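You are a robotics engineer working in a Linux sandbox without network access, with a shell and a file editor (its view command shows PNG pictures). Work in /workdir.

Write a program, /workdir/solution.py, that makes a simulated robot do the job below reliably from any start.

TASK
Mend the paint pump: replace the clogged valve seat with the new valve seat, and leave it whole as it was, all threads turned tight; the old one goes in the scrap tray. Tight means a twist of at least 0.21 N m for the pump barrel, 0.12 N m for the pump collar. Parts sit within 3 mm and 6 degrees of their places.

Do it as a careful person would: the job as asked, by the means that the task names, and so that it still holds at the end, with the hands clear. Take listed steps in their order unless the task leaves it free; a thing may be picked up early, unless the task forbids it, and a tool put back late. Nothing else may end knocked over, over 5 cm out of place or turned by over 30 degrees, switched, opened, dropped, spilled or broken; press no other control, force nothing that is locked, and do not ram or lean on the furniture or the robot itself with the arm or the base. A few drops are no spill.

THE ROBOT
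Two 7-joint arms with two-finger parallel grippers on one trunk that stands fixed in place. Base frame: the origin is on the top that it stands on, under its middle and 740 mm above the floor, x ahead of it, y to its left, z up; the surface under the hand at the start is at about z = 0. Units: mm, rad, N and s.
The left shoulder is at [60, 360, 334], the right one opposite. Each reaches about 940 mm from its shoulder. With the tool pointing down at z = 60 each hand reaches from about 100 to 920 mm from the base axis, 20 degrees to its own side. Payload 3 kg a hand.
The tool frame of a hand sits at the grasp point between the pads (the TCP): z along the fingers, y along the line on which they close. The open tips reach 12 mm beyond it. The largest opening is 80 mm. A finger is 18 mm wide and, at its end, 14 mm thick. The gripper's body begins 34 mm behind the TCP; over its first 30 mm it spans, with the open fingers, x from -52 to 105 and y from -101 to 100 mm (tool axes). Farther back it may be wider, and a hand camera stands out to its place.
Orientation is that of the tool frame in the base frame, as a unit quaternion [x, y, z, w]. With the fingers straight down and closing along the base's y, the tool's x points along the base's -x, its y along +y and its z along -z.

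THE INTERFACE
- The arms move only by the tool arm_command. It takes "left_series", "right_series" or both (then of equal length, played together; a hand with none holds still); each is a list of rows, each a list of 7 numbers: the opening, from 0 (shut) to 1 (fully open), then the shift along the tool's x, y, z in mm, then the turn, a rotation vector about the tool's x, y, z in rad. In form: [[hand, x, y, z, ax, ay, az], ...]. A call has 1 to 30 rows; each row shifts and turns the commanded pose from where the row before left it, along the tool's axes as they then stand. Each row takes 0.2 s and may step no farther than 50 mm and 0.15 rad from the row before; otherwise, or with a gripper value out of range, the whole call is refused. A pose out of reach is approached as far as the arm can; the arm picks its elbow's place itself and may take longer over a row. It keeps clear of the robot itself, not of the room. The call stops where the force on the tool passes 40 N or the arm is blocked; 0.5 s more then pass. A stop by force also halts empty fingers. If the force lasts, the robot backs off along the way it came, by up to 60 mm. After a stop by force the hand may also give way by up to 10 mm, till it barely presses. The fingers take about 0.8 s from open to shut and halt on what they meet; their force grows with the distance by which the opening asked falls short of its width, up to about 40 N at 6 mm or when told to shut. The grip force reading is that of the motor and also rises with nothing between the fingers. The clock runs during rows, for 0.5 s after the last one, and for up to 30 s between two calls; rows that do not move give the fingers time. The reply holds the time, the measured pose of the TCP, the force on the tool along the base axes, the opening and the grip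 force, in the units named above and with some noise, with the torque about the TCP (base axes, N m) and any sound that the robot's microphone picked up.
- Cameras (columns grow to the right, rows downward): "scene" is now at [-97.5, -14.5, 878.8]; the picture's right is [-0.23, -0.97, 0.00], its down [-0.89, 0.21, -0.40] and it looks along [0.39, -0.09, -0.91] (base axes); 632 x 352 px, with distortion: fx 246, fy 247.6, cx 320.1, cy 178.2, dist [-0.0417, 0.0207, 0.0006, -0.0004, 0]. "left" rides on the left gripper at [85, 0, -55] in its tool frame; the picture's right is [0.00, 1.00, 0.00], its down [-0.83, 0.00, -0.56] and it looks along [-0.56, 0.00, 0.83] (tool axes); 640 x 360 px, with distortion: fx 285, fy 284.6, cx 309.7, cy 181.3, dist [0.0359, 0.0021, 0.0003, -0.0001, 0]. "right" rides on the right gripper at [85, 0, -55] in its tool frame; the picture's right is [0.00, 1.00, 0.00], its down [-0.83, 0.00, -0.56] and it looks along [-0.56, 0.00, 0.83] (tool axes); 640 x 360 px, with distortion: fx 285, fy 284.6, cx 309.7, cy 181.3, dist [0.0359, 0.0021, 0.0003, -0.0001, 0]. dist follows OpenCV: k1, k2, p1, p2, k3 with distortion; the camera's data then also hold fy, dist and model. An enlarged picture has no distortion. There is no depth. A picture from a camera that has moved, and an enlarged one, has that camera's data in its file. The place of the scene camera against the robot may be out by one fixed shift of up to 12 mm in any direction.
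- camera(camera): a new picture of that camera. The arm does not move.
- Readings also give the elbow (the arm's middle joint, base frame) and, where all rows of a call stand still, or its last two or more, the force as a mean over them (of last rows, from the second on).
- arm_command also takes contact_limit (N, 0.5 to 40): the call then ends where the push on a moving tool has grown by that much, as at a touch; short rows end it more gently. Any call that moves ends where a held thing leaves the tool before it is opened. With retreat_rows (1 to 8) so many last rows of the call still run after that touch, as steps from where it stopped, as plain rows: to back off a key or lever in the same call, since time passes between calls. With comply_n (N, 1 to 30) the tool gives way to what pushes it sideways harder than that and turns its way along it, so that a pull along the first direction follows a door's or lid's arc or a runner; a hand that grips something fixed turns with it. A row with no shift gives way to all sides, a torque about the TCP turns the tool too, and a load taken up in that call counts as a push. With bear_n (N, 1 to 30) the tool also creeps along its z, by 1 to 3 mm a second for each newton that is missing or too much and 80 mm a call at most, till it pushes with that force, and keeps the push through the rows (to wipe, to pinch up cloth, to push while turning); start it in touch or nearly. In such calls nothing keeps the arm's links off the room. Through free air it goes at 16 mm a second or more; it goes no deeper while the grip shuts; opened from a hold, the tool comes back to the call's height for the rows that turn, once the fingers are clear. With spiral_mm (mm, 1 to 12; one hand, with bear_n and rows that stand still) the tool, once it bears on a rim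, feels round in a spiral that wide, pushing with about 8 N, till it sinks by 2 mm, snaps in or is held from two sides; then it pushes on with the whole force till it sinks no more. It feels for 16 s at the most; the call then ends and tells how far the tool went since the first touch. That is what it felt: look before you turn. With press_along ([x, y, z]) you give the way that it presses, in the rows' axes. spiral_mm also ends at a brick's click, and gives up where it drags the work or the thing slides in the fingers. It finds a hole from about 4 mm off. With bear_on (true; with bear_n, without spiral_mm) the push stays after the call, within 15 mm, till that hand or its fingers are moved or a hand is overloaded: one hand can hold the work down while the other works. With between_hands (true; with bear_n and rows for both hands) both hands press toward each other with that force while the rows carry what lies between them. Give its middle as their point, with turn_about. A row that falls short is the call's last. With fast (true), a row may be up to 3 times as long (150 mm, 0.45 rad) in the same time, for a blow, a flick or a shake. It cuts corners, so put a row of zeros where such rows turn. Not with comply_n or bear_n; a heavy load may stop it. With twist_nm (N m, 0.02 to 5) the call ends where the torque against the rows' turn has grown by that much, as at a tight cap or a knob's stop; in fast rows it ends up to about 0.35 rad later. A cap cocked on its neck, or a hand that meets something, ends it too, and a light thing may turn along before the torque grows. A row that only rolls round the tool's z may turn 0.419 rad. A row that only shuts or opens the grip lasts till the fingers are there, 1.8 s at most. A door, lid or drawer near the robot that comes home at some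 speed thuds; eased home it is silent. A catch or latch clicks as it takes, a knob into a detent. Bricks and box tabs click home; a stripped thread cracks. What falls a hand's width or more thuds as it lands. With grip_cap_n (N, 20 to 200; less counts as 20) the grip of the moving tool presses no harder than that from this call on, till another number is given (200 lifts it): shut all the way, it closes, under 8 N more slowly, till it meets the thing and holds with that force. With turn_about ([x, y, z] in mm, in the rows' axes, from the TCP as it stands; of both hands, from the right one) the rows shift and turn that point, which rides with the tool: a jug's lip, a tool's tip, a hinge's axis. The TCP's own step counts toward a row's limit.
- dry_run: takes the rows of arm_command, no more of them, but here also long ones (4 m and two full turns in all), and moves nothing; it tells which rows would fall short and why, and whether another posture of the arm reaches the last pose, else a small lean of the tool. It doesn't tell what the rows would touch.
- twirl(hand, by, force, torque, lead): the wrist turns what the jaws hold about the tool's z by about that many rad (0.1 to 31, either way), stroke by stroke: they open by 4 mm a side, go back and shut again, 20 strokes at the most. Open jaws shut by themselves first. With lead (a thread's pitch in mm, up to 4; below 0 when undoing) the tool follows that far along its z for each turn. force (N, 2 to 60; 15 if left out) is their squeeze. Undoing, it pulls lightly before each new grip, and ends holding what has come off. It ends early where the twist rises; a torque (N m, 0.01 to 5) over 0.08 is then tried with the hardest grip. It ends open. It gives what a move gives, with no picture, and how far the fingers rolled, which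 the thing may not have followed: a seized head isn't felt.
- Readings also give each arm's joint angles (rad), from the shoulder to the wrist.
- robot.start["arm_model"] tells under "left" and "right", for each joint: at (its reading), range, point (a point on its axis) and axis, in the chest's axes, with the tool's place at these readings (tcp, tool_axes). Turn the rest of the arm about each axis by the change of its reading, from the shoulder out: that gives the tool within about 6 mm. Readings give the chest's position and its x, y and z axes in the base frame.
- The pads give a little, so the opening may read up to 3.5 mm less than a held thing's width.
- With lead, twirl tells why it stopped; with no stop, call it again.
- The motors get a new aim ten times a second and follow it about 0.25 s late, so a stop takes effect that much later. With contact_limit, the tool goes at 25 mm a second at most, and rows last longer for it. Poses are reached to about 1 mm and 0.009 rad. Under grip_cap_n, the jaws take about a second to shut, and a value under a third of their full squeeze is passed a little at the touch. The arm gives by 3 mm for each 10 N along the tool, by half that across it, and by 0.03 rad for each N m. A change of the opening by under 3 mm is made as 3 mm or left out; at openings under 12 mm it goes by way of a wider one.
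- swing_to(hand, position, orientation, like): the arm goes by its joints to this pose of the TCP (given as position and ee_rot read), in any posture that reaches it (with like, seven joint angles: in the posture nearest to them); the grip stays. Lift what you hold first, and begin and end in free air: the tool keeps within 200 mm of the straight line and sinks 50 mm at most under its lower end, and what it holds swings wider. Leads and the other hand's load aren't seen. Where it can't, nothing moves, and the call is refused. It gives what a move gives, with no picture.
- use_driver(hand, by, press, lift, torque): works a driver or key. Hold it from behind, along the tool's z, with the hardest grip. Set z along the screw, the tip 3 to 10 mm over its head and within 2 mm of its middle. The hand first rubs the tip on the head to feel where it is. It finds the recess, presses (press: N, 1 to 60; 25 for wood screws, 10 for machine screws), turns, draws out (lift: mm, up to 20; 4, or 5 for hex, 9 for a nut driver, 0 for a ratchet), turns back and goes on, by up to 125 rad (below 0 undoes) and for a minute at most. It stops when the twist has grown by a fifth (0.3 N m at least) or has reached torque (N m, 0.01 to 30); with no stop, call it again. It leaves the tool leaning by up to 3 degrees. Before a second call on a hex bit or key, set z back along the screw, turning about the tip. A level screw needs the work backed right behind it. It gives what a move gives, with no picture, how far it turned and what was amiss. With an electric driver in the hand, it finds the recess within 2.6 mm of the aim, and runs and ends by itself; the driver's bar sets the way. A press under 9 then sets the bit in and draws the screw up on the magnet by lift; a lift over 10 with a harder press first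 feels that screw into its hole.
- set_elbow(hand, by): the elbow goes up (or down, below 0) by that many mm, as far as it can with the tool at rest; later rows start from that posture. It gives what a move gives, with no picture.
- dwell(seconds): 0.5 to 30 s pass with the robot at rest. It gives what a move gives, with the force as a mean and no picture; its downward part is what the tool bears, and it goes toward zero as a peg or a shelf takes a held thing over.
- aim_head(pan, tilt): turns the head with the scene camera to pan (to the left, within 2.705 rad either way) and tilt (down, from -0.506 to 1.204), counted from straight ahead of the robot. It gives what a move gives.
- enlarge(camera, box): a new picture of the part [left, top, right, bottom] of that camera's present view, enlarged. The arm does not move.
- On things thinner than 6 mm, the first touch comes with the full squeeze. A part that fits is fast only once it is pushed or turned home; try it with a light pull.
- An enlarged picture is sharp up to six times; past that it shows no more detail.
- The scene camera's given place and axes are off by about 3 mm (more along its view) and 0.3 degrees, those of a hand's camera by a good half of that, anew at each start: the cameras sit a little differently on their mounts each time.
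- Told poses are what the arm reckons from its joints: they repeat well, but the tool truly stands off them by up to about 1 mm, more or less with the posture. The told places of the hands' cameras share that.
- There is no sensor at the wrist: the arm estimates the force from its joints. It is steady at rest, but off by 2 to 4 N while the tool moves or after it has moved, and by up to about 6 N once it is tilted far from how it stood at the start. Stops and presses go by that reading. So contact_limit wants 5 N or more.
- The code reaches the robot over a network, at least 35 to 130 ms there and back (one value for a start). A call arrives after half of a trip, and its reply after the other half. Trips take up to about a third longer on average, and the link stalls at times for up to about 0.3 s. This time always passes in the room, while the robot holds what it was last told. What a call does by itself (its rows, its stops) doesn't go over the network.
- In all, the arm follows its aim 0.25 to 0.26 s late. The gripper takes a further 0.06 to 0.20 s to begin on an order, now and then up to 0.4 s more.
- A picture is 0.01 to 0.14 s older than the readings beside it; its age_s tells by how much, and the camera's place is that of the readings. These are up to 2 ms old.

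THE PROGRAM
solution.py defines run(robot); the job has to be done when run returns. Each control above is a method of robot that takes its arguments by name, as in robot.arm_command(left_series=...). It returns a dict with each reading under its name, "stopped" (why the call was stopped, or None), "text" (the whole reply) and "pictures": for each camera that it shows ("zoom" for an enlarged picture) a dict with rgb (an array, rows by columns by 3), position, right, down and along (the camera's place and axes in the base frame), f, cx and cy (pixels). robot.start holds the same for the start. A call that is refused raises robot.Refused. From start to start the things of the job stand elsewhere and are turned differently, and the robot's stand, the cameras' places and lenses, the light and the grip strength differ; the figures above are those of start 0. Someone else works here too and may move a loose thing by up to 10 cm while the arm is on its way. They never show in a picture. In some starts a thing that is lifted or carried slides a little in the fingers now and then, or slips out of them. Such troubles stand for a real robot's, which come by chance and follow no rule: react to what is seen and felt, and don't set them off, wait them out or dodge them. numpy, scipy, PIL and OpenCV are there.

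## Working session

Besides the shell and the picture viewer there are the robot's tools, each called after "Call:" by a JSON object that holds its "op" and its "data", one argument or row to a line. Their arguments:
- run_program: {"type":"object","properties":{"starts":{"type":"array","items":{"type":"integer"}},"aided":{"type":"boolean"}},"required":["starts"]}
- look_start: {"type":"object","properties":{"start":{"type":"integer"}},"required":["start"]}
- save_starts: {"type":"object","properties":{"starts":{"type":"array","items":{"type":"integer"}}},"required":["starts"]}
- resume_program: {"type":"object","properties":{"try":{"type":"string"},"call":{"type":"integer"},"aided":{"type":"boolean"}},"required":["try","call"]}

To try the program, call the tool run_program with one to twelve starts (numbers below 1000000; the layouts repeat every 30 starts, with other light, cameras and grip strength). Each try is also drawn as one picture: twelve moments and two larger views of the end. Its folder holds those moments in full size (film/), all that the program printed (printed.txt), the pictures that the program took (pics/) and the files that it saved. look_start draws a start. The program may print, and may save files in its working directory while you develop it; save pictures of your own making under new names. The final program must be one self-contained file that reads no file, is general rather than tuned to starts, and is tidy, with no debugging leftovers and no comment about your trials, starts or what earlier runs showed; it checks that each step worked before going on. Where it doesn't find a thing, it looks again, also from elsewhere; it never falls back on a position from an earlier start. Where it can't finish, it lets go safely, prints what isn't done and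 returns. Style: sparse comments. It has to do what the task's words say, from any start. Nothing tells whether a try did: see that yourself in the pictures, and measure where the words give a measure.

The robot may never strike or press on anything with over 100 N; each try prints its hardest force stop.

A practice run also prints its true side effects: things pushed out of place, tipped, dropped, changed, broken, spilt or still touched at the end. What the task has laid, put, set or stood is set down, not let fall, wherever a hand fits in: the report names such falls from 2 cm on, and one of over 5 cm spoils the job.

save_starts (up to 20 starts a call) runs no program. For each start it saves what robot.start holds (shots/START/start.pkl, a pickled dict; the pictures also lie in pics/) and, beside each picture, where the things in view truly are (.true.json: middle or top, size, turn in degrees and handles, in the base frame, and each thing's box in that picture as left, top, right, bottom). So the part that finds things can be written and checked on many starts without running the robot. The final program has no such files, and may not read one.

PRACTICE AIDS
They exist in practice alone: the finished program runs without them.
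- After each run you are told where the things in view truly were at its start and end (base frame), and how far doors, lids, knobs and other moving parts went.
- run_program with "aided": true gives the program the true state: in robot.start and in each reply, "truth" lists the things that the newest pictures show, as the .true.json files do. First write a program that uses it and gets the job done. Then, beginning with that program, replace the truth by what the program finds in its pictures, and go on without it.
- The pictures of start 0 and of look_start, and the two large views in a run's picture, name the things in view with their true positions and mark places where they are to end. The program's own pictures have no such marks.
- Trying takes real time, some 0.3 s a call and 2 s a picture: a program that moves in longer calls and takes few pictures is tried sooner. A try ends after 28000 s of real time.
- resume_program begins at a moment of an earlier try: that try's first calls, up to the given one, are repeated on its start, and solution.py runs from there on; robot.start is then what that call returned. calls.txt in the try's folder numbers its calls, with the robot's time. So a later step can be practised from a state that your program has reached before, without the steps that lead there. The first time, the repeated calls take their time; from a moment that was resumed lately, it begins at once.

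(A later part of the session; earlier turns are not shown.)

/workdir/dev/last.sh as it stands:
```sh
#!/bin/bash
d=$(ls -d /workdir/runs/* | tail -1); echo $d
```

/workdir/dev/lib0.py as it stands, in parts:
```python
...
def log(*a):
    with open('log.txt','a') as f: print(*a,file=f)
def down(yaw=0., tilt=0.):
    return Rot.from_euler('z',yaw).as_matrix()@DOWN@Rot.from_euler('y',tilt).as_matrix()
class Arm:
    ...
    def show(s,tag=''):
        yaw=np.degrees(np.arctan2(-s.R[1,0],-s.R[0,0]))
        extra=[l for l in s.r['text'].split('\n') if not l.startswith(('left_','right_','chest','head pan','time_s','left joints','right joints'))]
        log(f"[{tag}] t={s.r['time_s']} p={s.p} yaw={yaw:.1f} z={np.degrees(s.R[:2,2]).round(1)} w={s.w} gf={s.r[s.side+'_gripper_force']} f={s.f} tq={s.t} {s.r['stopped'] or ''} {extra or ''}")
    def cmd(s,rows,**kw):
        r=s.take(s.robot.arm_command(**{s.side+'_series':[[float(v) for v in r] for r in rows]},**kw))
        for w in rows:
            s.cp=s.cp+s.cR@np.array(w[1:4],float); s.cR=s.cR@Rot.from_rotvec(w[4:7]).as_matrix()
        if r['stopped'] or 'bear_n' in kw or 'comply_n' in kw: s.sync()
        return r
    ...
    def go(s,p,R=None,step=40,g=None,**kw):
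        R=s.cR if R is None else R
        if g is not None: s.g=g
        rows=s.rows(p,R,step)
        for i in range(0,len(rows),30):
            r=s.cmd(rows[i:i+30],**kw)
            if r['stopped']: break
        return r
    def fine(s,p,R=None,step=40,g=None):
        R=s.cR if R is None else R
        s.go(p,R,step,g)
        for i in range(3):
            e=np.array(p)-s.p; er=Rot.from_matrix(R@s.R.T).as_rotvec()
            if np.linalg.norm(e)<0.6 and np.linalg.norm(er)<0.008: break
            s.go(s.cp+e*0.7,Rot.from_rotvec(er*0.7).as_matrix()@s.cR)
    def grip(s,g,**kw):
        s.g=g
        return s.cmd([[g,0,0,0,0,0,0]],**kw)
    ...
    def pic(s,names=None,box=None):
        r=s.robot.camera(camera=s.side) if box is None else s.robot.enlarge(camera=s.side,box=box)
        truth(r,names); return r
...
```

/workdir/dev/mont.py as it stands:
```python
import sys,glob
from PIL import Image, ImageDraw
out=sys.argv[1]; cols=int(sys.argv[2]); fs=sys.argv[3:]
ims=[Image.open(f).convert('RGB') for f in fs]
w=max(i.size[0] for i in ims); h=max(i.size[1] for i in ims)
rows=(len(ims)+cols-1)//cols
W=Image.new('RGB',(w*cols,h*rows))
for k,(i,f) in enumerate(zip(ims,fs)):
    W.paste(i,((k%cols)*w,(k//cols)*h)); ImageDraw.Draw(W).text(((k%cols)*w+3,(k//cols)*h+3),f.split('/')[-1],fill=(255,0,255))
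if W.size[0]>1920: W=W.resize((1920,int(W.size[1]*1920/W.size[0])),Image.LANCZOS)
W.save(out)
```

```bash
cd /workdir; d=$(dev/last.sh); ls $d $d/pics; cut -c1-400 $d/log.txt | grep -v -E "^(left|right|chest)" 
```

```text
/workdir/runs/006_start0:
calls.txt
film
film.png
log.txt
pics
printed.txt
solution.py

/workdir/runs/006_start0/pics:
049_right.json
049_right.png
053_zoom.json
053_zoom.png
057_right.json
057_right.png
060_right.json
060_right.png
063_right.json
063_right.png
066_right.json
066_right.png
069_right.json
069_right.png
[set head] t=43.1 p=[ 419.3 -329.5   16.8] yaw=89.8 z=[-0.2 -0.1] w=29.4 gf=40.4 f=[ 0.   0.5 -1.5] tq=[-0.24  0.1  -0.01] stopped in row 7 (right hand): the force on the tool changed by as much as was asked; the commanded pose now lies on the row's line, as far along as the tool got ["stopped in row 7 (right hand): the force on the tool changed by as much as was asked; the commanded pose now lies
    T pump head centre=[420.0, -350.0, 14.0] size=[77.0, 36.0, 28.0] yaw=-90.0 tilt=0 foot_top_z=[0.0, 29.0]
    T pump plunger centre=[350.0, 100.0, 236.0] size=[25.0, 25.0, 64.0] yaw=-90.0 tilt=0 foot_top_z=[204.0, 268.0]
[over collar] t=53.6 p=[349.8  99.8 244.6] yaw=90.2 z=[0.2 0. ] w=56.4 gf=0.0 f=[-1.  -0.5  0.3] tq=[ 0.03 -0.06  0.05]  
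[down] t=56.2 p=[349.7  99.7 233.6] yaw=90.2 z=[0.2 0. ] w=56.4 gf=0.1 f=[-0.5  0.5  3.3] tq=[-0.26  0.14  0.06] stopped in row 10 (right hand): the force on the tool changed by as much as was asked; the commanded pose now lies on the row's line, as far along as the tool got ["stopped in row 10 (right hand): the force on the tool changed by as much as was asked; the commanded pose now lies on the 
    T pump plunger centre=[350.0, 100.0, 236.0] size=[25.0, 25.0, 64.0] yaw=-90.0 tilt=0 foot_top_z=[204.0, 268.0]
    T pump collar centre=[350.0, 100.0, 222.0] size=[44.0, 44.0, 16.0] yaw=-90.0 tilt=0 foot_top_z=[214.0, 230.0]
[tw] t=79.2 p=[350.2  99.5 234.7] yaw=141.9 z=[-0.3 -0. ] w=65.4 gf=0.1 f=[0.  0.  0.7] tq=[0.02 0.14 0.04]  ['fingers rolled: -3.002', 'strokes: 3']
time_s: 79.2
head pan, tilt: [-0.229, 1.154]
fingers rolled: -3.002
strokes: 3
    T pump plunger centre=[350.0, 100.0, 236.0] size=[25.0, 25.0, 64.0] yaw=-90.0 tilt=0 foot_top_z=[204.0, 268.0]
    T pump barrel centre=[350.0, 100.0, 178.0] size=[39.0, 39.0, 92.0] yaw=-90.0 tilt=0 foot_top_z=[132.0, 224.0]
    T pump collar centre=[350.0, 100.0, 224.0] size=[44.0, 44.0, 16.0] yaw=82.0 tilt=0 foot_top_z=[216.0, 232.0]
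    T pump head centre=[420.0, -350.0, 14.0] size=[77.0, 36.0, 28.0] yaw=-90.0 tilt=0 foot_top_z=[0.0, 29.0]
    T pump scrap top=[188.0, -114.0, 4.0] size=[124.0, 94.0] yaw=-144.0
    T paint tub centre=[350.0, 100.0, 72.0] size=[158.0, 158.0, 144.0] yaw=-90.0 tilt=0 foot_top_z=[0.0, 144.0]
[tw] t=117.2 p=[350.   99.5 237.3] yaw=125.5 z=[-0.7 -0.8] w=65.4 gf=0.0 f=[-0.3  0.  -0.4] tq=[ 0.02 -0.08 -0.04]  ['fingers rolled: -6.004', 'strokes: 4']
    T pump barrel centre=[350.0, 100.0, 178.0] size=[39.0, 39.0, 92.0] yaw=-90.0 tilt=0 foot_top_z=[132.0, 224.0]
    T pump collar centre=[350.0, 100.0, 227.0] size=[44.0, 44.0, 16.0] yaw=65.0 tilt=0 foot_top_z=[219.0, 235.0]
[tw] t=154.9 p=[349.8 100.3 239.5] yaw=109.7 z=[-1. -1.] w=66.7 gf=0.1 f=[ 0.5 -0.2 -0.1] tq=[ 0.04  0.25 -0.09]  ['fingers rolled: -6.004', 'strokes: 4']
    T pump barrel centre=[350.0, 100.0, 178.0] size=[39.0, 39.0, 92.0] yaw=-90.0 tilt=0 foot_top_z=[132.0, 224.0]
    T pump collar centre=[350.0, 100.0, 229.0] size=[44.0, 44.0, 16.0] yaw=49.0 tilt=0 foot_top_z=[221.0, 237.0]
[tw] t=178.9 p=[350.1 100.2 246.9] yaw=-110.1 z=[-0.7 -1.4] w=43.4 gf=19.3 f=[-0.8  0.6 -0.2] tq=[-0.13 -0.02 -0.05] it has come off its thread and is still held ['fingers rolled: -5.585', 'strokes: 3', 'stopped: it has come off its thread and is still held']
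    T pump barrel centre=[350.0, 100.0, 178.0] size=[39.0, 39.0, 92.0] yaw=-90.0 tilt=0 foot_top_z=[132.0, 224.0]
    T pump collar centre=[350.0, 100.0, 237.0] size=[44.0, 44.0, 16.0] yaw=9.0 tilt=2 foot_top_z=[228.0, 246.0]
```

```bash
cd /workdir; d=$(dev/last.sh); python3 dev/mont.py pics/m.png 2 $d/pics/049_right.png $d/pics/053_zoom.png $d/pics/057_right.png $d/pics/069_right.png; tail -3 $d/calls.txt
```

```text
53 155.0 s camera
54 178.9 s twirl
55 179.0 s camera
```

View /workdir/pics/m.png

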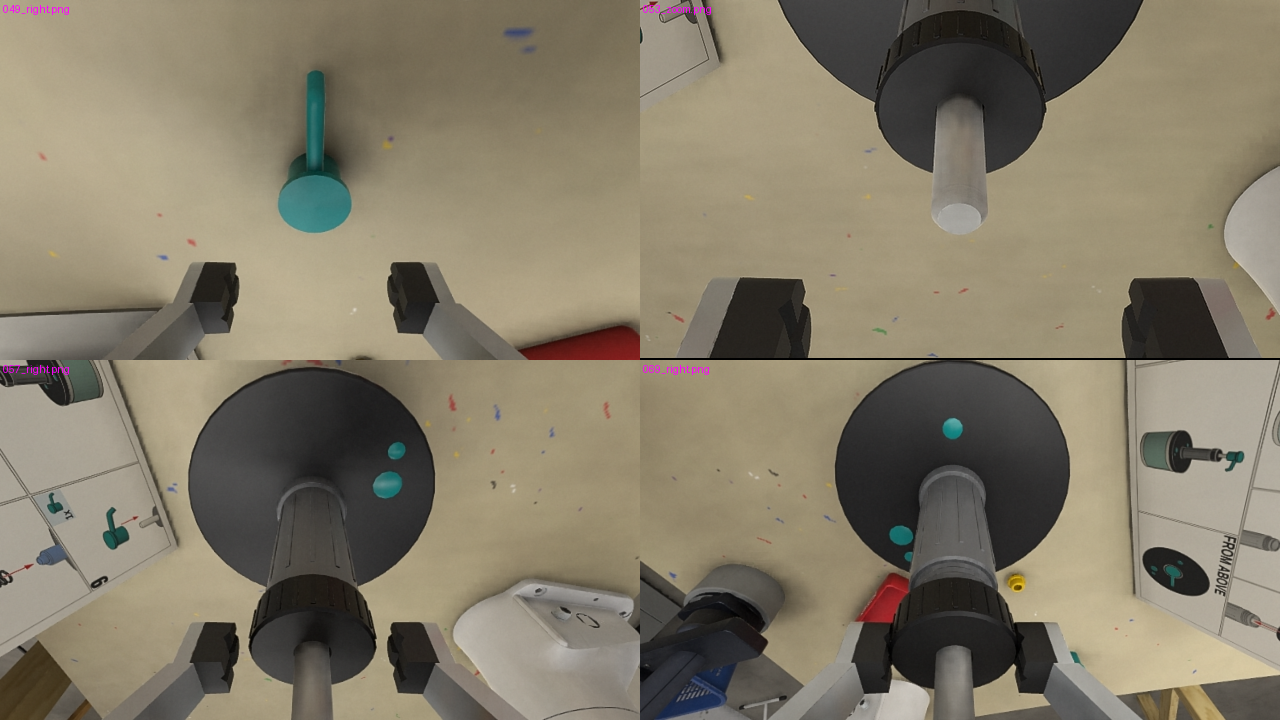

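```bash
cd /workdir/dev; cat > e4.py <<'EOF'
def run(robot):
    a=Arm(robot,'right')
    Y=down(np.pi/2)
    a.go([350,100,300],down(np.radians(-110)),step=10); a.show('lifted')
    a.go([350,100,300],down(np.radians(180))); a.go([350,100,300],Y)
    a.go([420,-240,300],Y); a.go([420,-240,40],Y)
    a.go([420,-240,10],Y,step=3,contact_limit=6); a.show('set collar')
    a.grip(0.75); a.go([420,-240,70],Y); a.pic(['collar'],[230,130,390,300])
    a.go([420,-240,300],Y); a.go([350,100,290],Y); a.pic(['plunger'],[230,130,390,300])
    a.fine([350,100,255],Y); a.grip(0); a.show('plunger')
    a.go([350,100,300],Y,step=8); a.show('up');a.pic(['plunger'],[200,100,420,360])
    a.go([420,-150,300],Y); a.go([420,-150,70],Y)
    a.go([420,-150,40],Y,step=3,contact_limit=6); a.show('set plunger')
    a.grip(0.75); a.go([420,-150,100],Y); a.pic(['plunger'],[230,130,390,300])
    a.go([420,-150,300],Y); a.go([350,130,300],Y);a.pic(['barrel','spring'],[230,60,390,230])
    a.go([350,100,260],down(np.radians(-50)))
    a.fine([350,100,205])
    for k in range(2):
        a.grip(0); a.show('barrel')
        for j in range(2):
            a.cmd([[0,0,0,-0.05,0,0,-0.1]]*2); a.show('crack')
        a.cmd([[0,0,0,-0.4*3/6.283,0,0,-0.4]]*12); a.show('turn'); a.pic(['barrel','tub'])
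        a.grip(0.7); a.show('open')
        a.cmd([[0.7,0,0,0,0,0,0.4]]*13); a.show('back')
EOF
cat lib0.py e4.py > ../solution.py
```

```text
(no output)
```

Call:
{"op": "resume_program", "data": {
  "try": "006_start0",
  "call": 54,
  "aided": true
}}

```text
start 0: the program ran to its end; ended at 247 s after 44 calls; force stops 0; side effects: none; picture: runs/007_start0/film.png
truly, at the start (base frame, mm): valve seat middle [371.0, -109.0, 10.0], turned 58.0 degrees; pump barrel middle [350.0, 100.0, 178.0], turned -90.0 degrees; pump collar middle [350.0, 100.0, 222.0], turned -90.0 degrees; pump head middle [350.0, 79.0, 270.0], turned -90.0 degrees; pump scrap top [188.0, -114.0, 4.0], turned -144.0 degrees; leaflet middle [615.0, 11.0, 133.0], turned -88.0 degrees; paint tub middle [350.0, 100.0, 72.0], turned -90.0 degrees
truly, at the end (base frame, mm): valve seat middle [371.0, -109.0, 10.0], turned 58.0 degrees; poppet cage middle [350.0, 100.0, 165.0], turned -90.0 degrees; spring middle [350.0, 100.0, 189.0], turned -90.0 degrees; pump plunger middle [420.0, -149.0, 32.0], turned -90.0 degrees; pump barrel middle [350.0, 100.0, 183.0], turned 145.0 degrees; pump collar middle [422.0, -240.0, 8.0], turned -151.0 degrees; pump head middle [420.0, -350.0, 14.0], turned -90.0 degrees; pump scrap top [188.0, -114.0, 4.0], turned -144.0 degrees; paint tub middle [350.0, 100.0, 72.0], turned -90.0 degrees; leaflet middle [615.0, 11.0, 133.0], turned -88.0 degrees; scrap tray middle [188.0, -114.0, 14.0], turned -144.0 degrees
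```

```bash
cd /workdir; d=$(dev/last.sh); cut -c1-200 $d/log.txt | grep -v -E "^(left|right|chest)"; python3 dev/mont.py pics/m.png 2 $d/pics/*.png; tail -2 $d/calls.txt
```

```text
[lifted] t=180.8 p=[349.7  99.8 300.6] yaw=-110.0 z=[0.1 0.1] w=43.1 gf=39.0 f=[ 0.7  0.6 -1.2] tq=[-0.04  0.11 -0.19]  
[set collar] t=193.4 p=[ 421.5 -240.4   18.3] yaw=90.2 z=[ 0.1 -0.1] w=43.1 gf=39.0 f=[0.8 0.7 1.1] tq=[-0.17  0.18 -0.11] stopped in row 10 (right hand): the force on the tool changed by as much as w
    T pump collar centre=[422.0, -240.0, 8.0] size=[44.0, 44.0, 16.0] yaw=-151.0 tilt=0 foot_top_z=[0.0, 16.0]
    T pump plunger centre=[350.0, 100.0, 236.0] size=[25.0, 25.0, 64.0] yaw=-90.0 tilt=0 foot_top_z=[204.0, 268.0]
[plunger] t=202.5 p=[350.2 100.1 255.2] yaw=90.2 z=[-0.1  0.1] w=11.2 gf=40.3 f=[0.2 0.4 0.6] tq=[-0.02  0.03  0.09]  
[up] t=204.3 p=[349.9  99.7 300.3] yaw=90.2 z=[-0.1  0.1] w=11.2 gf=40.7 f=[-0.6  0.3 -0.6] tq=[-0.08  0.01 -0.17]  
    T pump plunger centre=[350.0, 100.0, 281.0] size=[25.0, 25.0, 64.0] yaw=-90.0 tilt=0 foot_top_z=[249.0, 313.0]
[set plunger] t=210.6 p=[ 420.1 -149.6   51.2] yaw=90.2 z=[-0.1  0.1] w=11.2 gf=40.4 f=[ 1.   0.5 -0.3] tq=[-0.06 -0.01  0.1 ] stopped in row 8 (right hand): the force on the tool changed by as much a
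    T pump plunger centre=[420.0, -149.0, 32.0] size=[25.0, 25.0, 64.0] yaw=-90.0 tilt=0 foot_top_z=[0.0, 64.0]
    T spring centre=[350.0, 100.0, 189.0] size=[21.0, 20.0, 30.0] yaw=-90.0 tilt=0 foot_top_z=[174.0, 204.0]
    T pump barrel centre=[350.0, 100.0, 178.0] size=[39.0, 39.0, 92.0] yaw=-90.0 tilt=0 foot_top_z=[132.0, 224.0]
[barrel] t=226.4 p=[350.   99.6 204.8] yaw=-49.5 z=[ 0.2 -0.2] w=37.8 gf=39.7 f=[-0.1  1.1  0.5] tq=[-0.05  0.07  0.08]  
[crack] t=227.4 p=[349.9  99.6 204.9] yaw=-38.9 z=[ 0.2 -0.2] w=37.8 gf=39.9 f=[0.2 0.7 1.3] tq=[-0.03 -0.1  -0.23]  
[crack] t=228.4 p=[349.9  99.6 205. ] yaw=-26.9 z=[ 0.2 -0.1] w=37.8 gf=39.8 f=[-0.1  0.2  0.7] tq=[-0.15 -0.05 -0.11]  
[turn] t=231.4 p=[349.9  99.4 207.4] yaw=-111.6 z=[0.3 0. ] w=37.8 gf=40.1 f=[-0.5  0.8 -3.9] tq=[-0.01  0.09  0.09]  
    T pump barrel centre=[350.0, 100.0, 181.0] size=[39.0, 39.0, 92.0] yaw=-152.0 tilt=0 foot_top_z=[135.0, 227.0]
    T paint tub centre=[350.0, 100.0, 72.0] size=[158.0, 158.0, 144.0] yaw=-90.0 tilt=0 foot_top_z=[0.0, 144.0]
[open] t=232.6 p=[349.9  99.6 208.5] yaw=-111.8 z=[0.3 0. ] w=55.8 gf=0.2 f=[ 0.6  0.6 -0.4] tq=[-0.01  0.1   0.06]  
[back] t=235.8 p=[350.   99.7 208.2] yaw=-50.4 z=[ 0.2 -0.2] w=55.8 gf=0.0 f=[0.3 1.7 0.5] tq=[-0.11 -0.02 -0.18]  
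[barrel] t=237.3 p=[349.9  99.6 208.1] yaw=-49.9 z=[ 0.2 -0.2] w=37.5 gf=40.2 f=[-0.3  1.1  0.2] tq=[-0.08 -0.13 -0.16]  
[crack] t=238.3 p=[349.9  99.6 208.2] yaw=-38.2 z=[ 0.2 -0.1] w=37.5 gf=39.8 f=[-0.6  0.6 -0.4] tq=[-0.15 -0.03 -0.13]  
[crack] t=239.3 p=[349.9  99.6 208.3] yaw=-27.0 z=[ 0.2 -0.1] w=37.5 gf=39.5 f=[-0.2  0.2  0.9] tq=[-0.22  0.01  0.04]  
[turn] t=242.5 p=[349.9  99.5 210.6] yaw=-111.6 z=[ 0.2 -0.1] w=37.5 gf=39.5 f=[-0.1 -0.5  0.3] tq=[ 0.01  0.1  -0.07]  
    T pump barrel centre=[350.0, 100.0, 183.0] size=[39.0, 39.0, 92.0] yaw=145.0 tilt=0 foot_top_z=[137.0, 229.0]
    T paint tub centre=[350.0, 100.0, 72.0] size=[158.0, 158.0, 144.0] yaw=-90.0 tilt=0 foot_top_z=[0.0, 144.0]
[open] t=243.8 p=[349.8  99.5 210.6] yaw=-111.8 z=[ 0.2 -0. ] w=55.5 gf=0.1 f=[-0.7 -0.3  0.1] tq=[ 0.02  0.05 -0.1 ]  
[back] t=247.0 p=[349.6  99.2 210.6] yaw=-50.2 z=[0.  0.1] w=55.5 gf=0.1 f=[-0.5  1.   0.4] tq=[-0.2  -0.25  0.07]  
97 243.8 s arm_command
98 247.0 s arm_command
```

View /workdir/pics/m.png

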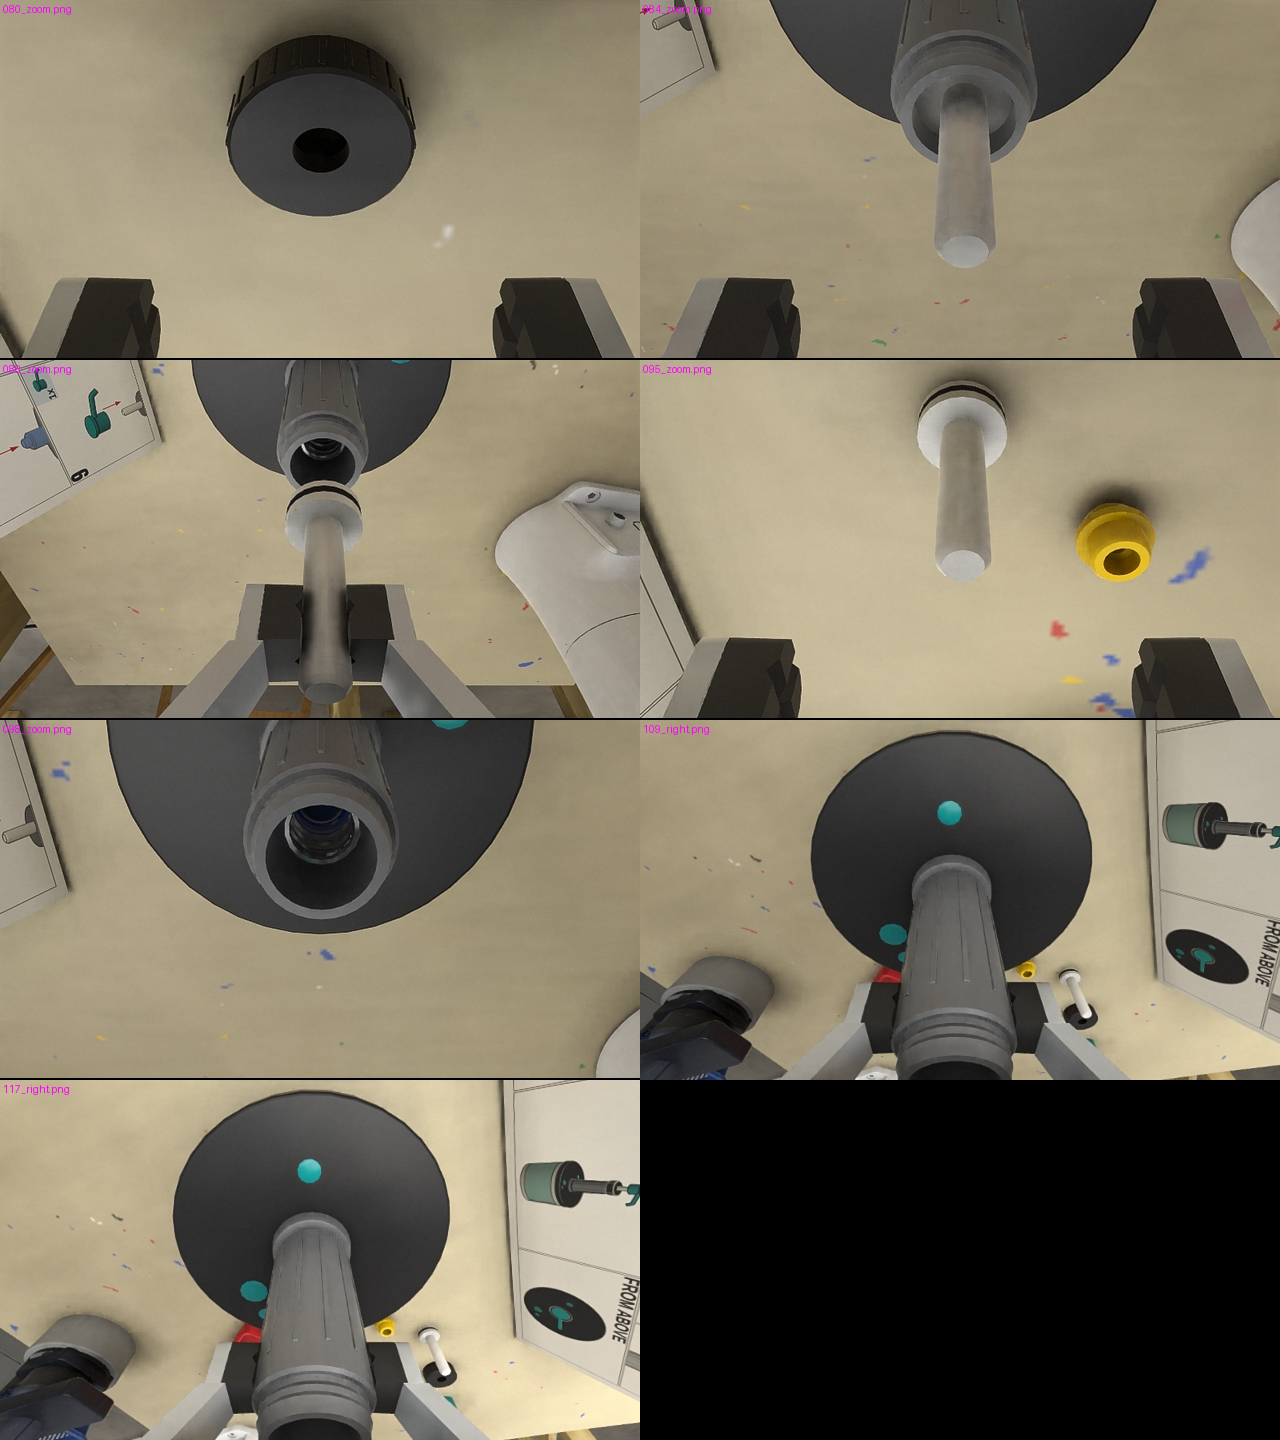

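```bash
cd /workdir/dev; cat > e5.py <<'EOF'
def T(r,n):
    return [o for o in r['truth'] if o['name']==n][0]
def run(robot):
    a=Arm(robot,'right'); a.g=0.7
    Y=down(np.pi/2)
    for k in range(3):
        a.grip(0); a.show('barrel')
        a.cmd([[0,0,0,-0.4*3/6.283,0,0,-0.4]]*13); a.show('turn')
        z=a.p[2]
        a.cmd([[0,0,0,-1,0,0,0]]*4); a.show('pull')
        if a.f[2]>-4: break
        a.cmd([[0,0,0,2,0,0,0]]*2)
        a.grip(0.7)
        a.cmd([[0.7,0,0,0,0,0,0.4]]*13); a.show('back')
    a.pic(['barrel'])
    a.go([350,100,310],step=10); a.show('up'); a.pic(['barrel','spring','cage','seat','poppet'],[200,60,420,300])
    a.go([350,100,310],down(np.pi));a.go([350,100,310],Y)
    a.go([300,-260,310],Y); a.go([300,-260,100],Y)
    a.go([300,-260,60],Y,step=3,contact_limit=6); a.show('set barrel')
    a.grip(0.75); a.go([300,-260,300],Y)
    a.go([350,-20,300],Y); a.go([350,0,200],down(np.pi/2,-0.8)); a.pic(['spring','cage','seat','poppet'],[230,130,390,300])
    a.go([350,0,260],Y); a.go([350,100,240],Y); r=a.pic(['spring','cage','seat','poppet'],[230,130,390,300])
    a.fine([350,100,194],Y,g=0.5); a.grip(0); a.show('spring'); a.pic(['spring'],[200,180,420,360])
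    a.go([350,100,230],step=8); a.show('up'); a.pic(['spring','cage','seat','poppet'],[200,100,420,360])
    a.go([350,100,260]);a.go([330,-40,260]);a.go([250,-10,200]);a.go([250,-10,40])
    a.go([250,-10,10],Y,step=3,contact_limit=6); a.show('set spring')
    a.grip(0.5); a.go([250,-10,70],Y); a.pic(['spring'],[230,130,390,300])
EOF
cat lib0.py e5.py > ../solution.py
```

```text
(no output)
```

Call:
{"op": "resume_program", "data": {
  "try": "007_start0",
  "call": 98,
  "aided": true
}}

```text
start 0: the program ran to its end; ended at 310 s after 41 calls; force stops 0; side effects: pump valve old on the floor; picture: runs/008_start0/film.png
truly, at the start (base frame, mm): valve seat middle [371.0, -109.0, 10.0], turned 58.0 degrees; pump barrel middle [350.0, 100.0, 178.0], turned -90.0 degrees; pump collar middle [350.0, 100.0, 222.0], turned -90.0 degrees; pump head middle [350.0, 79.0, 270.0], turned -90.0 degrees; pump scrap top [188.0, -114.0, 4.0], turned -144.0 degrees; leaflet middle [615.0, 11.0, 133.0], turned -88.0 degrees; paint tub middle [350.0, 100.0, 72.0], turned -90.0 degrees
truly, at the end (base frame, mm): poppet cage middle [222.0, 210.0, 18.0], turned -131.0 degrees; spring middle [244.0, 189.0, 14.0], turned -148.0 degrees; pump barrel middle [207.0, 223.0, 19.0], turned 48.0 degrees; pump scrap top [188.0, -114.0, 4.0], turned -144.0 degrees; scrap tray middle [188.0, -114.0, 14.0], turned -144.0 degrees; paint tub middle [350.0, 100.0, 72.0], turned -90.0 degrees; leaflet middle [615.0, 11.0, 133.0], turned -88.0 degrees
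```

```bash
cd /workdir; d=$(dev/last.sh); cut -c1-200 $d/log.txt | grep -v -E "^(left|right|chest)"; python3 dev/mont.py pics/m.png 2 $(ls $d/pics/*.png | tail -n +2); tail -2 $d/calls.txt
```

```text
[barrel] t=248.7 p=[350.   99.6 210.9] yaw=-49.8 z=[0.  0.1] w=37.5 gf=39.8 f=[-0.4  0.5  0.3] tq=[-0.08 -0.17 -0.05]  
[turn] t=251.9 p=[349.8  99.8 213.2] yaw=-111.8 z=[ 0.2 -0. ] w=37.5 gf=40.1 f=[ 0.1  0.2 -0.5] tq=[-0.01  0.1  -0.05]  
[pull] t=253.4 p=[349.7  99.5 213.3] yaw=-112.0 z=[0.3 0. ] w=37.5 gf=39.9 f=[  1.9   3.1 -11.7] tq=[ 0.14  0.06 -0.08]  
[back] t=258.8 p=[349.6  99.5 213. ] yaw=-50.4 z=[ 0.2 -0.1] w=56.4 gf=0.1 f=[ 0.9  0.3 -0.3] tq=[-0.04  0.22 -0.07]  
[barrel] t=260.0 p=[349.9  99.6 213.1] yaw=-50.1 z=[ 0.2 -0.1] w=37.5 gf=40.1 f=[ 0.7  0.6 -0.4] tq=[ 0.02  0.09 -0.16]  
[turn] t=263.2 p=[350.   99.4 215.8] yaw=-111.8 z=[0.2 0.1] w=37.5 gf=40.0 f=[-0.6  0.2 -1.1] tq=[-0.22 -0.06 -0.15]  
[pull] t=264.7 p=[349.8  99.3 219.7] yaw=-112.0 z=[0.3 0.2] w=37.5 gf=40.0 f=[ 0.8  0.5 -0.5] tq=[-0.09  0.05 -0.16]  
    T pump barrel centre=[350.0, 100.0, 192.0] size=[39.0, 39.0, 92.0] yaw=21.0 tilt=0 foot_top_z=[146.0, 238.0]
[up] t=267.4 p=[350.1 100.  309.7] yaw=-112.0 z=[0.2 0.1] w=37.5 gf=40.0 f=[ 0.4 -0.2 -0.7] tq=[ 0.06  0.19 -0.16]  
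    T valve seat centre=[371.0, -109.0, 10.0] size=[25.0, 25.0, 20.0] yaw=58.0 tilt=0 foot_top_z=[0.0, 20.0]
    T poppet cage centre=[350.0, 100.0, 165.0] size=[25.0, 25.0, 35.0] yaw=-90.0 tilt=0 foot_top_z=[147.0, 182.0]
    T spring centre=[350.0, 100.0, 189.0] size=[21.0, 20.0, 30.0] yaw=-90.0 tilt=0 foot_top_z=[174.0, 204.0]
    T pump barrel centre=[350.0, 101.0, 282.0] size=[39.0, 39.0, 92.0] yaw=21.0 tilt=0 foot_top_z=[236.0, 328.0]
    T clogged valve seat centre=[350.0, 100.0, 146.0] size=[25.0, 25.0, 20.0] yaw=-90.0 tilt=0 foot_top_z=[136.0, 156.0]
[set barrel] t=280.8 p=[ 299.6 -259.6   82.2] yaw=90.2 z=[0.2 0. ] w=0.0 gf=29.2 f=[-0.6  1.2  0.9] tq=[-0.11  0.12  0.12]  
    T valve seat centre=[371.0, -109.0, 10.0] size=[25.0, 25.0, 20.0] yaw=58.0 tilt=0 foot_top_z=[0.0, 20.0]
    T valve seat centre=[371.0, -109.0, 10.0] size=[25.0, 25.0, 20.0] yaw=58.0 tilt=0 foot_top_z=[0.0, 20.0]
    T poppet cage centre=[222.0, 210.0, 18.0] size=[25.0, 25.0, 35.0] yaw=-131.0 tilt=89 foot_top_z=[0.0, 36.0]
    T spring centre=[244.0, 189.0, 14.0] size=[21.0, 20.0, 30.0] yaw=-148.0 tilt=108 foot_top_z=[-4.0, 32.0]
[spring] t=296.1 p=[350.3 100.4 194.5] yaw=90.4 z=[-0.1 -0.2] w=0.0 gf=31.0 f=[-0.3  1.2  0. ] tq=[-0.12  0.   -0.01]  
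[up] t=298.5 p=[349.2 100.1 252.2] yaw=90.4 z=[-0.1 -0.2] w=0.0 gf=30.9 f=[-0.3  1.4 -0.3] tq=[-0.33  0.03 -0.13]  
    T valve seat centre=[371.0, -109.0, 10.0] size=[25.0, 25.0, 20.0] yaw=58.0 tilt=0 foot_top_z=[0.0, 20.0]
    T poppet cage centre=[222.0, 210.0, 18.0] size=[25.0, 25.0, 35.0] yaw=-131.0 tilt=89 foot_top_z=[0.0, 36.0]
    T spring centre=[244.0, 189.0, 14.0] size=[21.0, 20.0, 30.0] yaw=-148.0 tilt=108 foot_top_z=[-4.0, 32.0]
[set spring] t=307.3 p=[249.5  -9.8  31.8] yaw=89.9 z=[0. 0.] w=0.0 gf=30.6 f=[0.7 1.1 1.6] tq=[-0.14  0.14  0.02]  
138 309.6 s arm_command
139 309.7 s enlarge
```

View /workdir/pics/m.png

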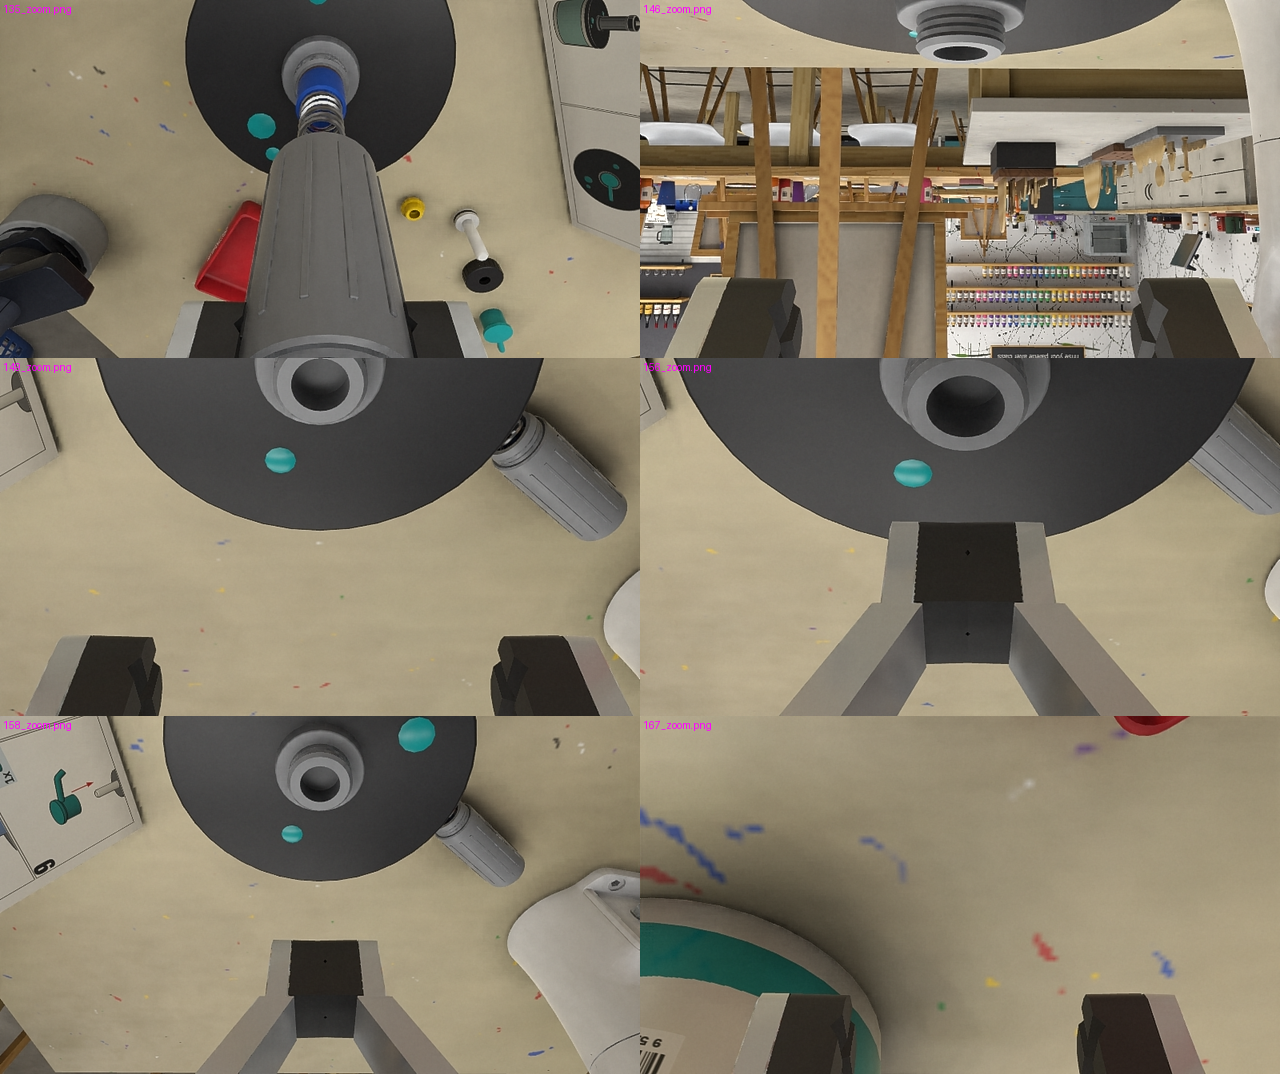

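```bash
cd /workdir; d=$(dev/last.sh); sed -n 108,125p $d/calls.txt; ls $d/film; cat $d/printed.txt
```

```text
108 264.8 s camera
109 267.4 s arm_command
110 267.5 s enlarge
111 268.9 s arm_command
112 272.8 s arm_command
113 275.4 s arm_command
114 277.4 s arm_command
115 280.8 s arm_command
116 282.2 s arm_command
117 284.2 s arm_command
118 286.2 s arm_command
119 288.0 s arm_command
120 288.1 s enlarge
121 290.0 s arm_command
122 291.2 s arm_command
123 291.3 s enlarge
124 292.4 s arm_command
125 293.2 s arm_command
00_155s.png
01_179s.png
02_189s.png
03_200s.png
04_211s.png
05_222s.png
06_249s.png
07_263s.png
08_277s.png
09_292s.png
10_309s.png
11_310s.png
```

View /workdir/runs/008_start0/film.png

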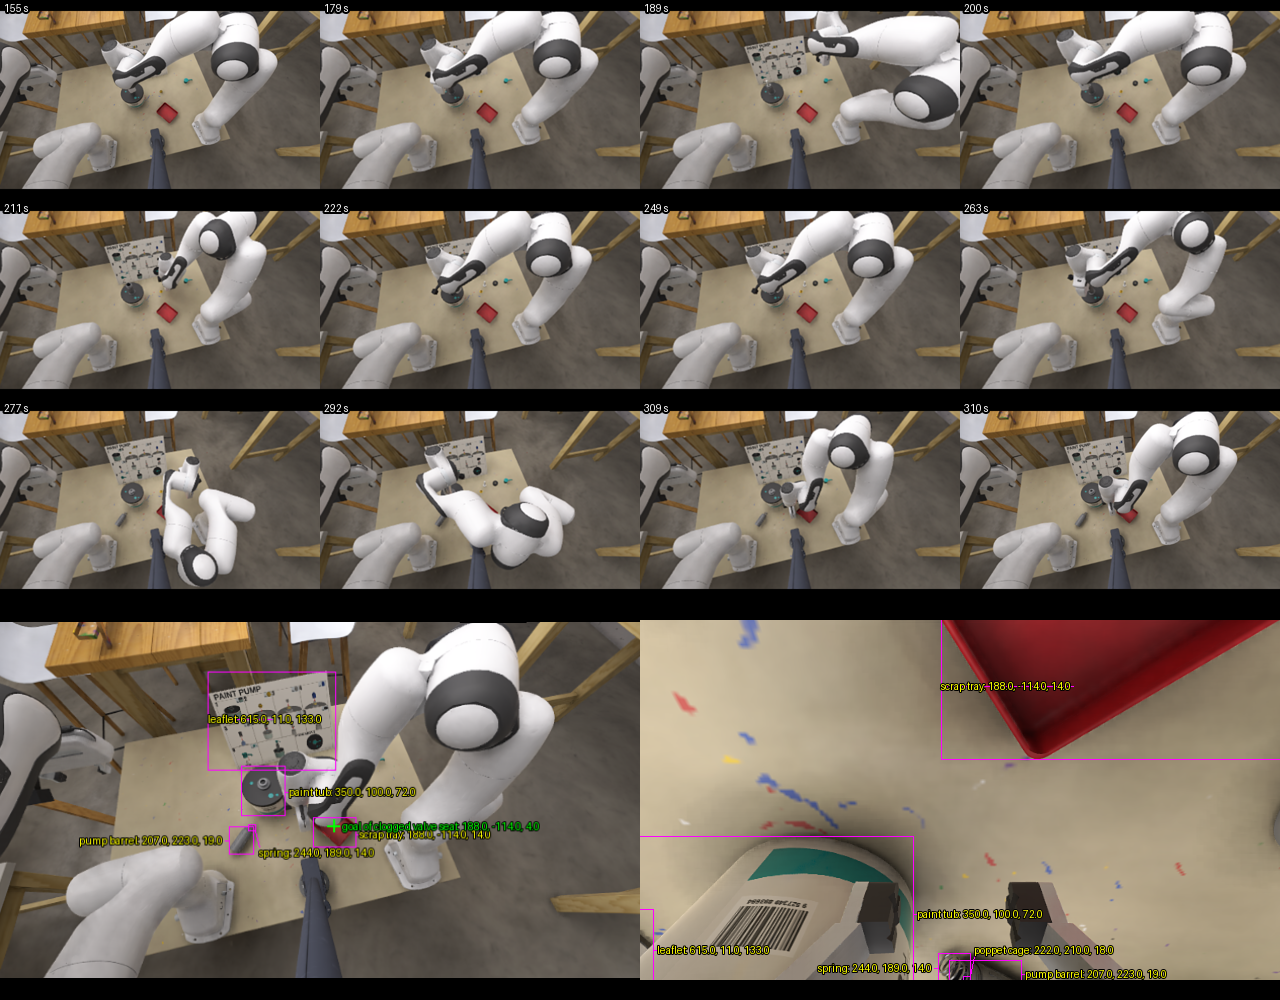

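```bash
cd /workdir/dev; cat > e6.py <<'EOF'
def run(robot):
    a=Arm(robot,'right'); a.g=0
    a.show('start'); log(a.q)
    for k in range(12):
        a.cmd([[0,0,0,0,0,0,0.13]]*2); a.show('turn'); log(a.q)
        if k%3==2 or a.w<30: a.pic(['barrel','cage'])
        if a.w<30: break
EOF
cat lib0.py e6.py > ../solution.py
```

```text
(no output)
```

Call:
{"op": "resume_program", "data": {
  "try": "008_start0",
  "call": 109,
  "aided": true
}}

```text
start 0: the program ran to its end; ended at 280 s after 16 calls; force stops 0; side effects: pump barrel is still touched; picture: runs/009_start0/film.png
truly, at the start (base frame, mm): valve seat middle [371.0, -109.0, 10.0], turned 58.0 degrees; pump barrel middle [350.0, 100.0, 178.0], turned -90.0 degrees; pump collar middle [350.0, 100.0, 222.0], turned -90.0 degrees; pump head middle [350.0, 79.0, 270.0], turned -90.0 degrees; pump scrap top [188.0, -114.0, 4.0], turned -144.0 degrees; leaflet middle [615.0, 11.0, 133.0], turned -88.0 degrees; paint tub middle [350.0, 100.0, 72.0], turned -90.0 degrees
truly, at the end (base frame, mm): valve seat middle [371.0, -109.0, 10.0], turned 58.0 degrees; poppet cage middle [350.0, 100.0, 165.0], turned -90.0 degrees; spring middle [350.0, 100.0, 189.0], turned -90.0 degrees; pump plunger middle [420.0, -149.0, 32.0], turned -90.0 degrees; pump barrel middle [351.0, 101.0, 282.0], turned -157.0 degrees; pump collar middle [422.0, -240.0, 8.0], turned -151.0 degrees; pump head middle [420.0, -350.0, 14.0], turned -90.0 degrees; clogged valve seat middle [350.0, 100.0, 146.0], turned -90.0 degrees; pump scrap top [188.0, -114.0, 4.0], turned -144.0 degrees; paint tub middle [350.0, 100.0, 72.0], turned -90.0 degrees; leaflet middle [615.0, 11.0, 133.0],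 turned -88.0 degrees; scrap tray middle [188.0, -114.0, 14.0], turned -144.0 degrees
```

```bash
cd /workdir; d=$(dev/last.sh); cut -c1-200 $d/log.txt | grep -v -E "^(left|right|chest)"
```

```text
[start] t=267.4 p=[350.2 100.  309.7] yaw=-112.0 z=[0.3 0. ] w=37.5 gf=40.2 f=[ 0.4 -0.3 -0.7] tq=[ 0.06  0.19 -0.16]  
[-0.48  0.42  1.59  2.1  -0.47  1.1  -2.98]
[turn] t=268.4 p=[350.3 100.  309.7] yaw=-126.6 z=[0.3 0. ] w=37.5 gf=40.1 f=[-0.5  1.3 -0.1] tq=[-0.09 -0.14  0.02]  
[-0.48  0.36  1.58  2.1  -0.41  1.08 -2.77]
[turn] t=269.5 p=[350.5 100.2 309.9] yaw=-141.5 z=[0.1 0. ] w=37.5 gf=40.0 f=[ 0.3  0.3 -1.1] tq=[-0.07  0.03 -0.05]  
[-0.48  0.28  1.56  2.1  -0.33  1.06 -2.57]
[turn] t=270.6 p=[350.1 100.2 309.8] yaw=-156.3 z=[0. 0.] w=37.5 gf=40.0 f=[ 0.1  0.6 -0.3] tq=[-0.1   0.02 -0.05]  
[-0.48  0.22  1.54  2.11 -0.26  1.04 -2.36]
    T poppet cage centre=[350.0, 100.0, 165.0] size=[25.0, 25.0, 35.0] yaw=-90.0 tilt=0 foot_top_z=[147.0, 182.0]
    T pump barrel centre=[350.0, 101.0, 282.0] size=[39.0, 39.0, 92.0] yaw=-23.0 tilt=0 foot_top_z=[236.0, 328.0]
[turn] t=271.7 p=[350.3  99.8 310.1] yaw=-171.3 z=[0. 0.] w=37.5 gf=40.3 f=[-0.5  0.4 -0.6] tq=[-0.09 -0.1  -0.03]  
[-0.47  0.16  1.52  2.11 -0.18  1.03 -2.15]
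[turn] t=272.8 p=[350.2 100.1 309.9] yaw=173.9 z=[-0.1  0. ] w=37.5 gf=40.4 f=[ 0.   0.2 -0.3] tq=[-0.04  0.02  0.1 ]  
[-0.43  0.11  1.47  2.11 -0.12  1.02 -1.94]
[turn] t=273.9 p=[350.4 100.9 309.6] yaw=159.0 z=[-0.1 -0.1] w=37.5 gf=40.1 f=[-0.2  0.2 -0.9] tq=[-0.01  0.04 -0.03]  
[-0.38  0.09  1.41  2.11 -0.1   1.02 -1.7 ]
    T poppet cage centre=[350.0, 100.0, 165.0] size=[25.0, 25.0, 35.0] yaw=-90.0 tilt=0 foot_top_z=[147.0, 182.0]
    T pump barrel centre=[351.0, 101.0, 282.0] size=[39.0, 39.0, 92.0] yaw=-67.0 tilt=0 foot_top_z=[236.0, 328.0]
[turn] t=275.1 p=[350.5 100.5 309.7] yaw=143.9 z=[ 0.2 -0.1] w=37.5 gf=39.8 f=[-0.9  0.7  0.1] tq=[-0.1  -0.08  0.11]  
[-0.34  0.06  1.36  2.11 -0.07  1.02 -1.45]
[turn] t=276.1 p=[350.3 100.4 309.8] yaw=129.3 z=[-0.  -0.1] w=37.5 gf=39.9 f=[ 1.2  1.2 -0.7] tq=[-0.22  0.14 -0.16]  
[-0.31  0.05  1.33  2.11 -0.06  1.02 -1.2 ]
[turn] t=277.1 p=[350.2 100.3 310.4] yaw=114.3 z=[ 0. -0.] w=37.5 gf=40.0 f=[ 0.5  0.6 -0.4] tq=[ 0.03  0.08 -0.23]  
[-0.28  0.04  1.3   2.11 -0.05  1.02 -0.95]
    T poppet cage centre=[350.0, 100.0, 165.0] size=[25.0, 25.0, 35.0] yaw=-90.0 tilt=0 foot_top_z=[147.0, 182.0]
    T pump barrel centre=[350.0, 101.0, 283.0] size=[39.0, 39.0, 92.0] yaw=-112.0 tilt=0 foot_top_z=[237.0, 329.0]
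[turn] t=278.2 p=[350.3 100.1 309.9] yaw=99.3 z=[ 0. -0.] w=37.5 gf=40.0 f=[ 0.  1. -1.] tq=[0.02 0.12 0.11]  
[-0.26  0.04  1.28  2.11 -0.04  1.02 -0.69]
[turn] t=279.2 p=[350.2  99.9 310.3] yaw=84.3 z=[0. 0.] w=37.5 gf=40.0 f=[-0.1  0.6 -0.8] tq=[-0.1   0.13  0.  ]  
[-0.24  0.04  1.25  2.11 -0.04  1.02 -0.44]
[turn] t=280.3 p=[350.5 100.9 309.7] yaw=69.5 z=[0. 0.] w=37.5 gf=40.1 f=[ 0.5  0.6 -0.6] tq=[-0.08  0.11  0.  ]  
[-0.21  0.04  1.23  2.11 -0.04  1.02 -0.17]
    T poppet cage centre=[350.0, 100.0, 165.0] size=[25.0, 25.0, 35.0] yaw=-90.0 tilt=0 foot_top_z=[147.0, 182.0]
    T pump barrel centre=[351.0, 101.0, 282.0] size=[39.0, 39.0, 92.0] yaw=-157.0 tilt=0 foot_top_z=[236.0, 328.0]
```

```bash
cd /workdir/dev; cat > e6.py <<'EOF'
def run(robot):
    a=Arm(robot,'right'); a.g=0
    Y=down(np.pi/2)
    a.go([350,100,310],down(np.pi)); a.show('1'); log(a.q); a.pic(['barrel','cage'])
    a.go([350,100,310],Y); a.show('2'); log(a.q); a.pic(['barrel','cage'])
    a.go([300,-260,310],Y); a.show('3'); log(a.q); a.pic(['barrel','cage'])
EOF
cat lib0.py e6.py > ../solution.py
```

```text
(no output)
```

Call:
{"op": "resume_program", "data": {
  "try": "008_start0",
  "call": 109,
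  "aided": true
}}

```text
start 0: the program ran to its end; ended at 276 s after 6 calls; force stops 0; side effects: pump barrel is still touched; picture: runs/010_start0/film.png
truly, at the start (base frame, mm): valve seat middle [371.0, -109.0, 10.0], turned 58.0 degrees; pump barrel middle [350.0, 100.0, 178.0], turned -90.0 degrees; pump collar middle [350.0, 100.0, 222.0], turned -90.0 degrees; pump head middle [350.0, 79.0, 270.0], turned -90.0 degrees; pump scrap top [188.0, -114.0, 4.0], turned -144.0 degrees; leaflet middle [615.0, 11.0, 133.0], turned -88.0 degrees; paint tub middle [350.0, 100.0, 72.0], turned -90.0 degrees
truly, at the end (base frame, mm): valve seat middle [371.0, -109.0, 10.0], turned 58.0 degrees; poppet cage middle [350.0, 100.0, 165.0], turned -90.0 degrees; spring middle [350.0, 100.0, 189.0], turned -90.0 degrees; pump plunger middle [420.0, -149.0, 32.0], turned -90.0 degrees; pump barrel middle [301.0, -259.0, 283.0], turned -136.0 degrees; pump collar middle [422.0, -240.0, 8.0], turned -151.0 degrees; pump head middle [420.0, -350.0, 14.0], turned -90.0 degrees; pump scrap top [188.0, -114.0, 4.0], turned -144.0 degrees; scrap tray middle [188.0, -114.0, 14.0], turned -144.0 degrees; paint tub middle [350.0, 100.0, 72.0], turned -90.0 degrees
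```

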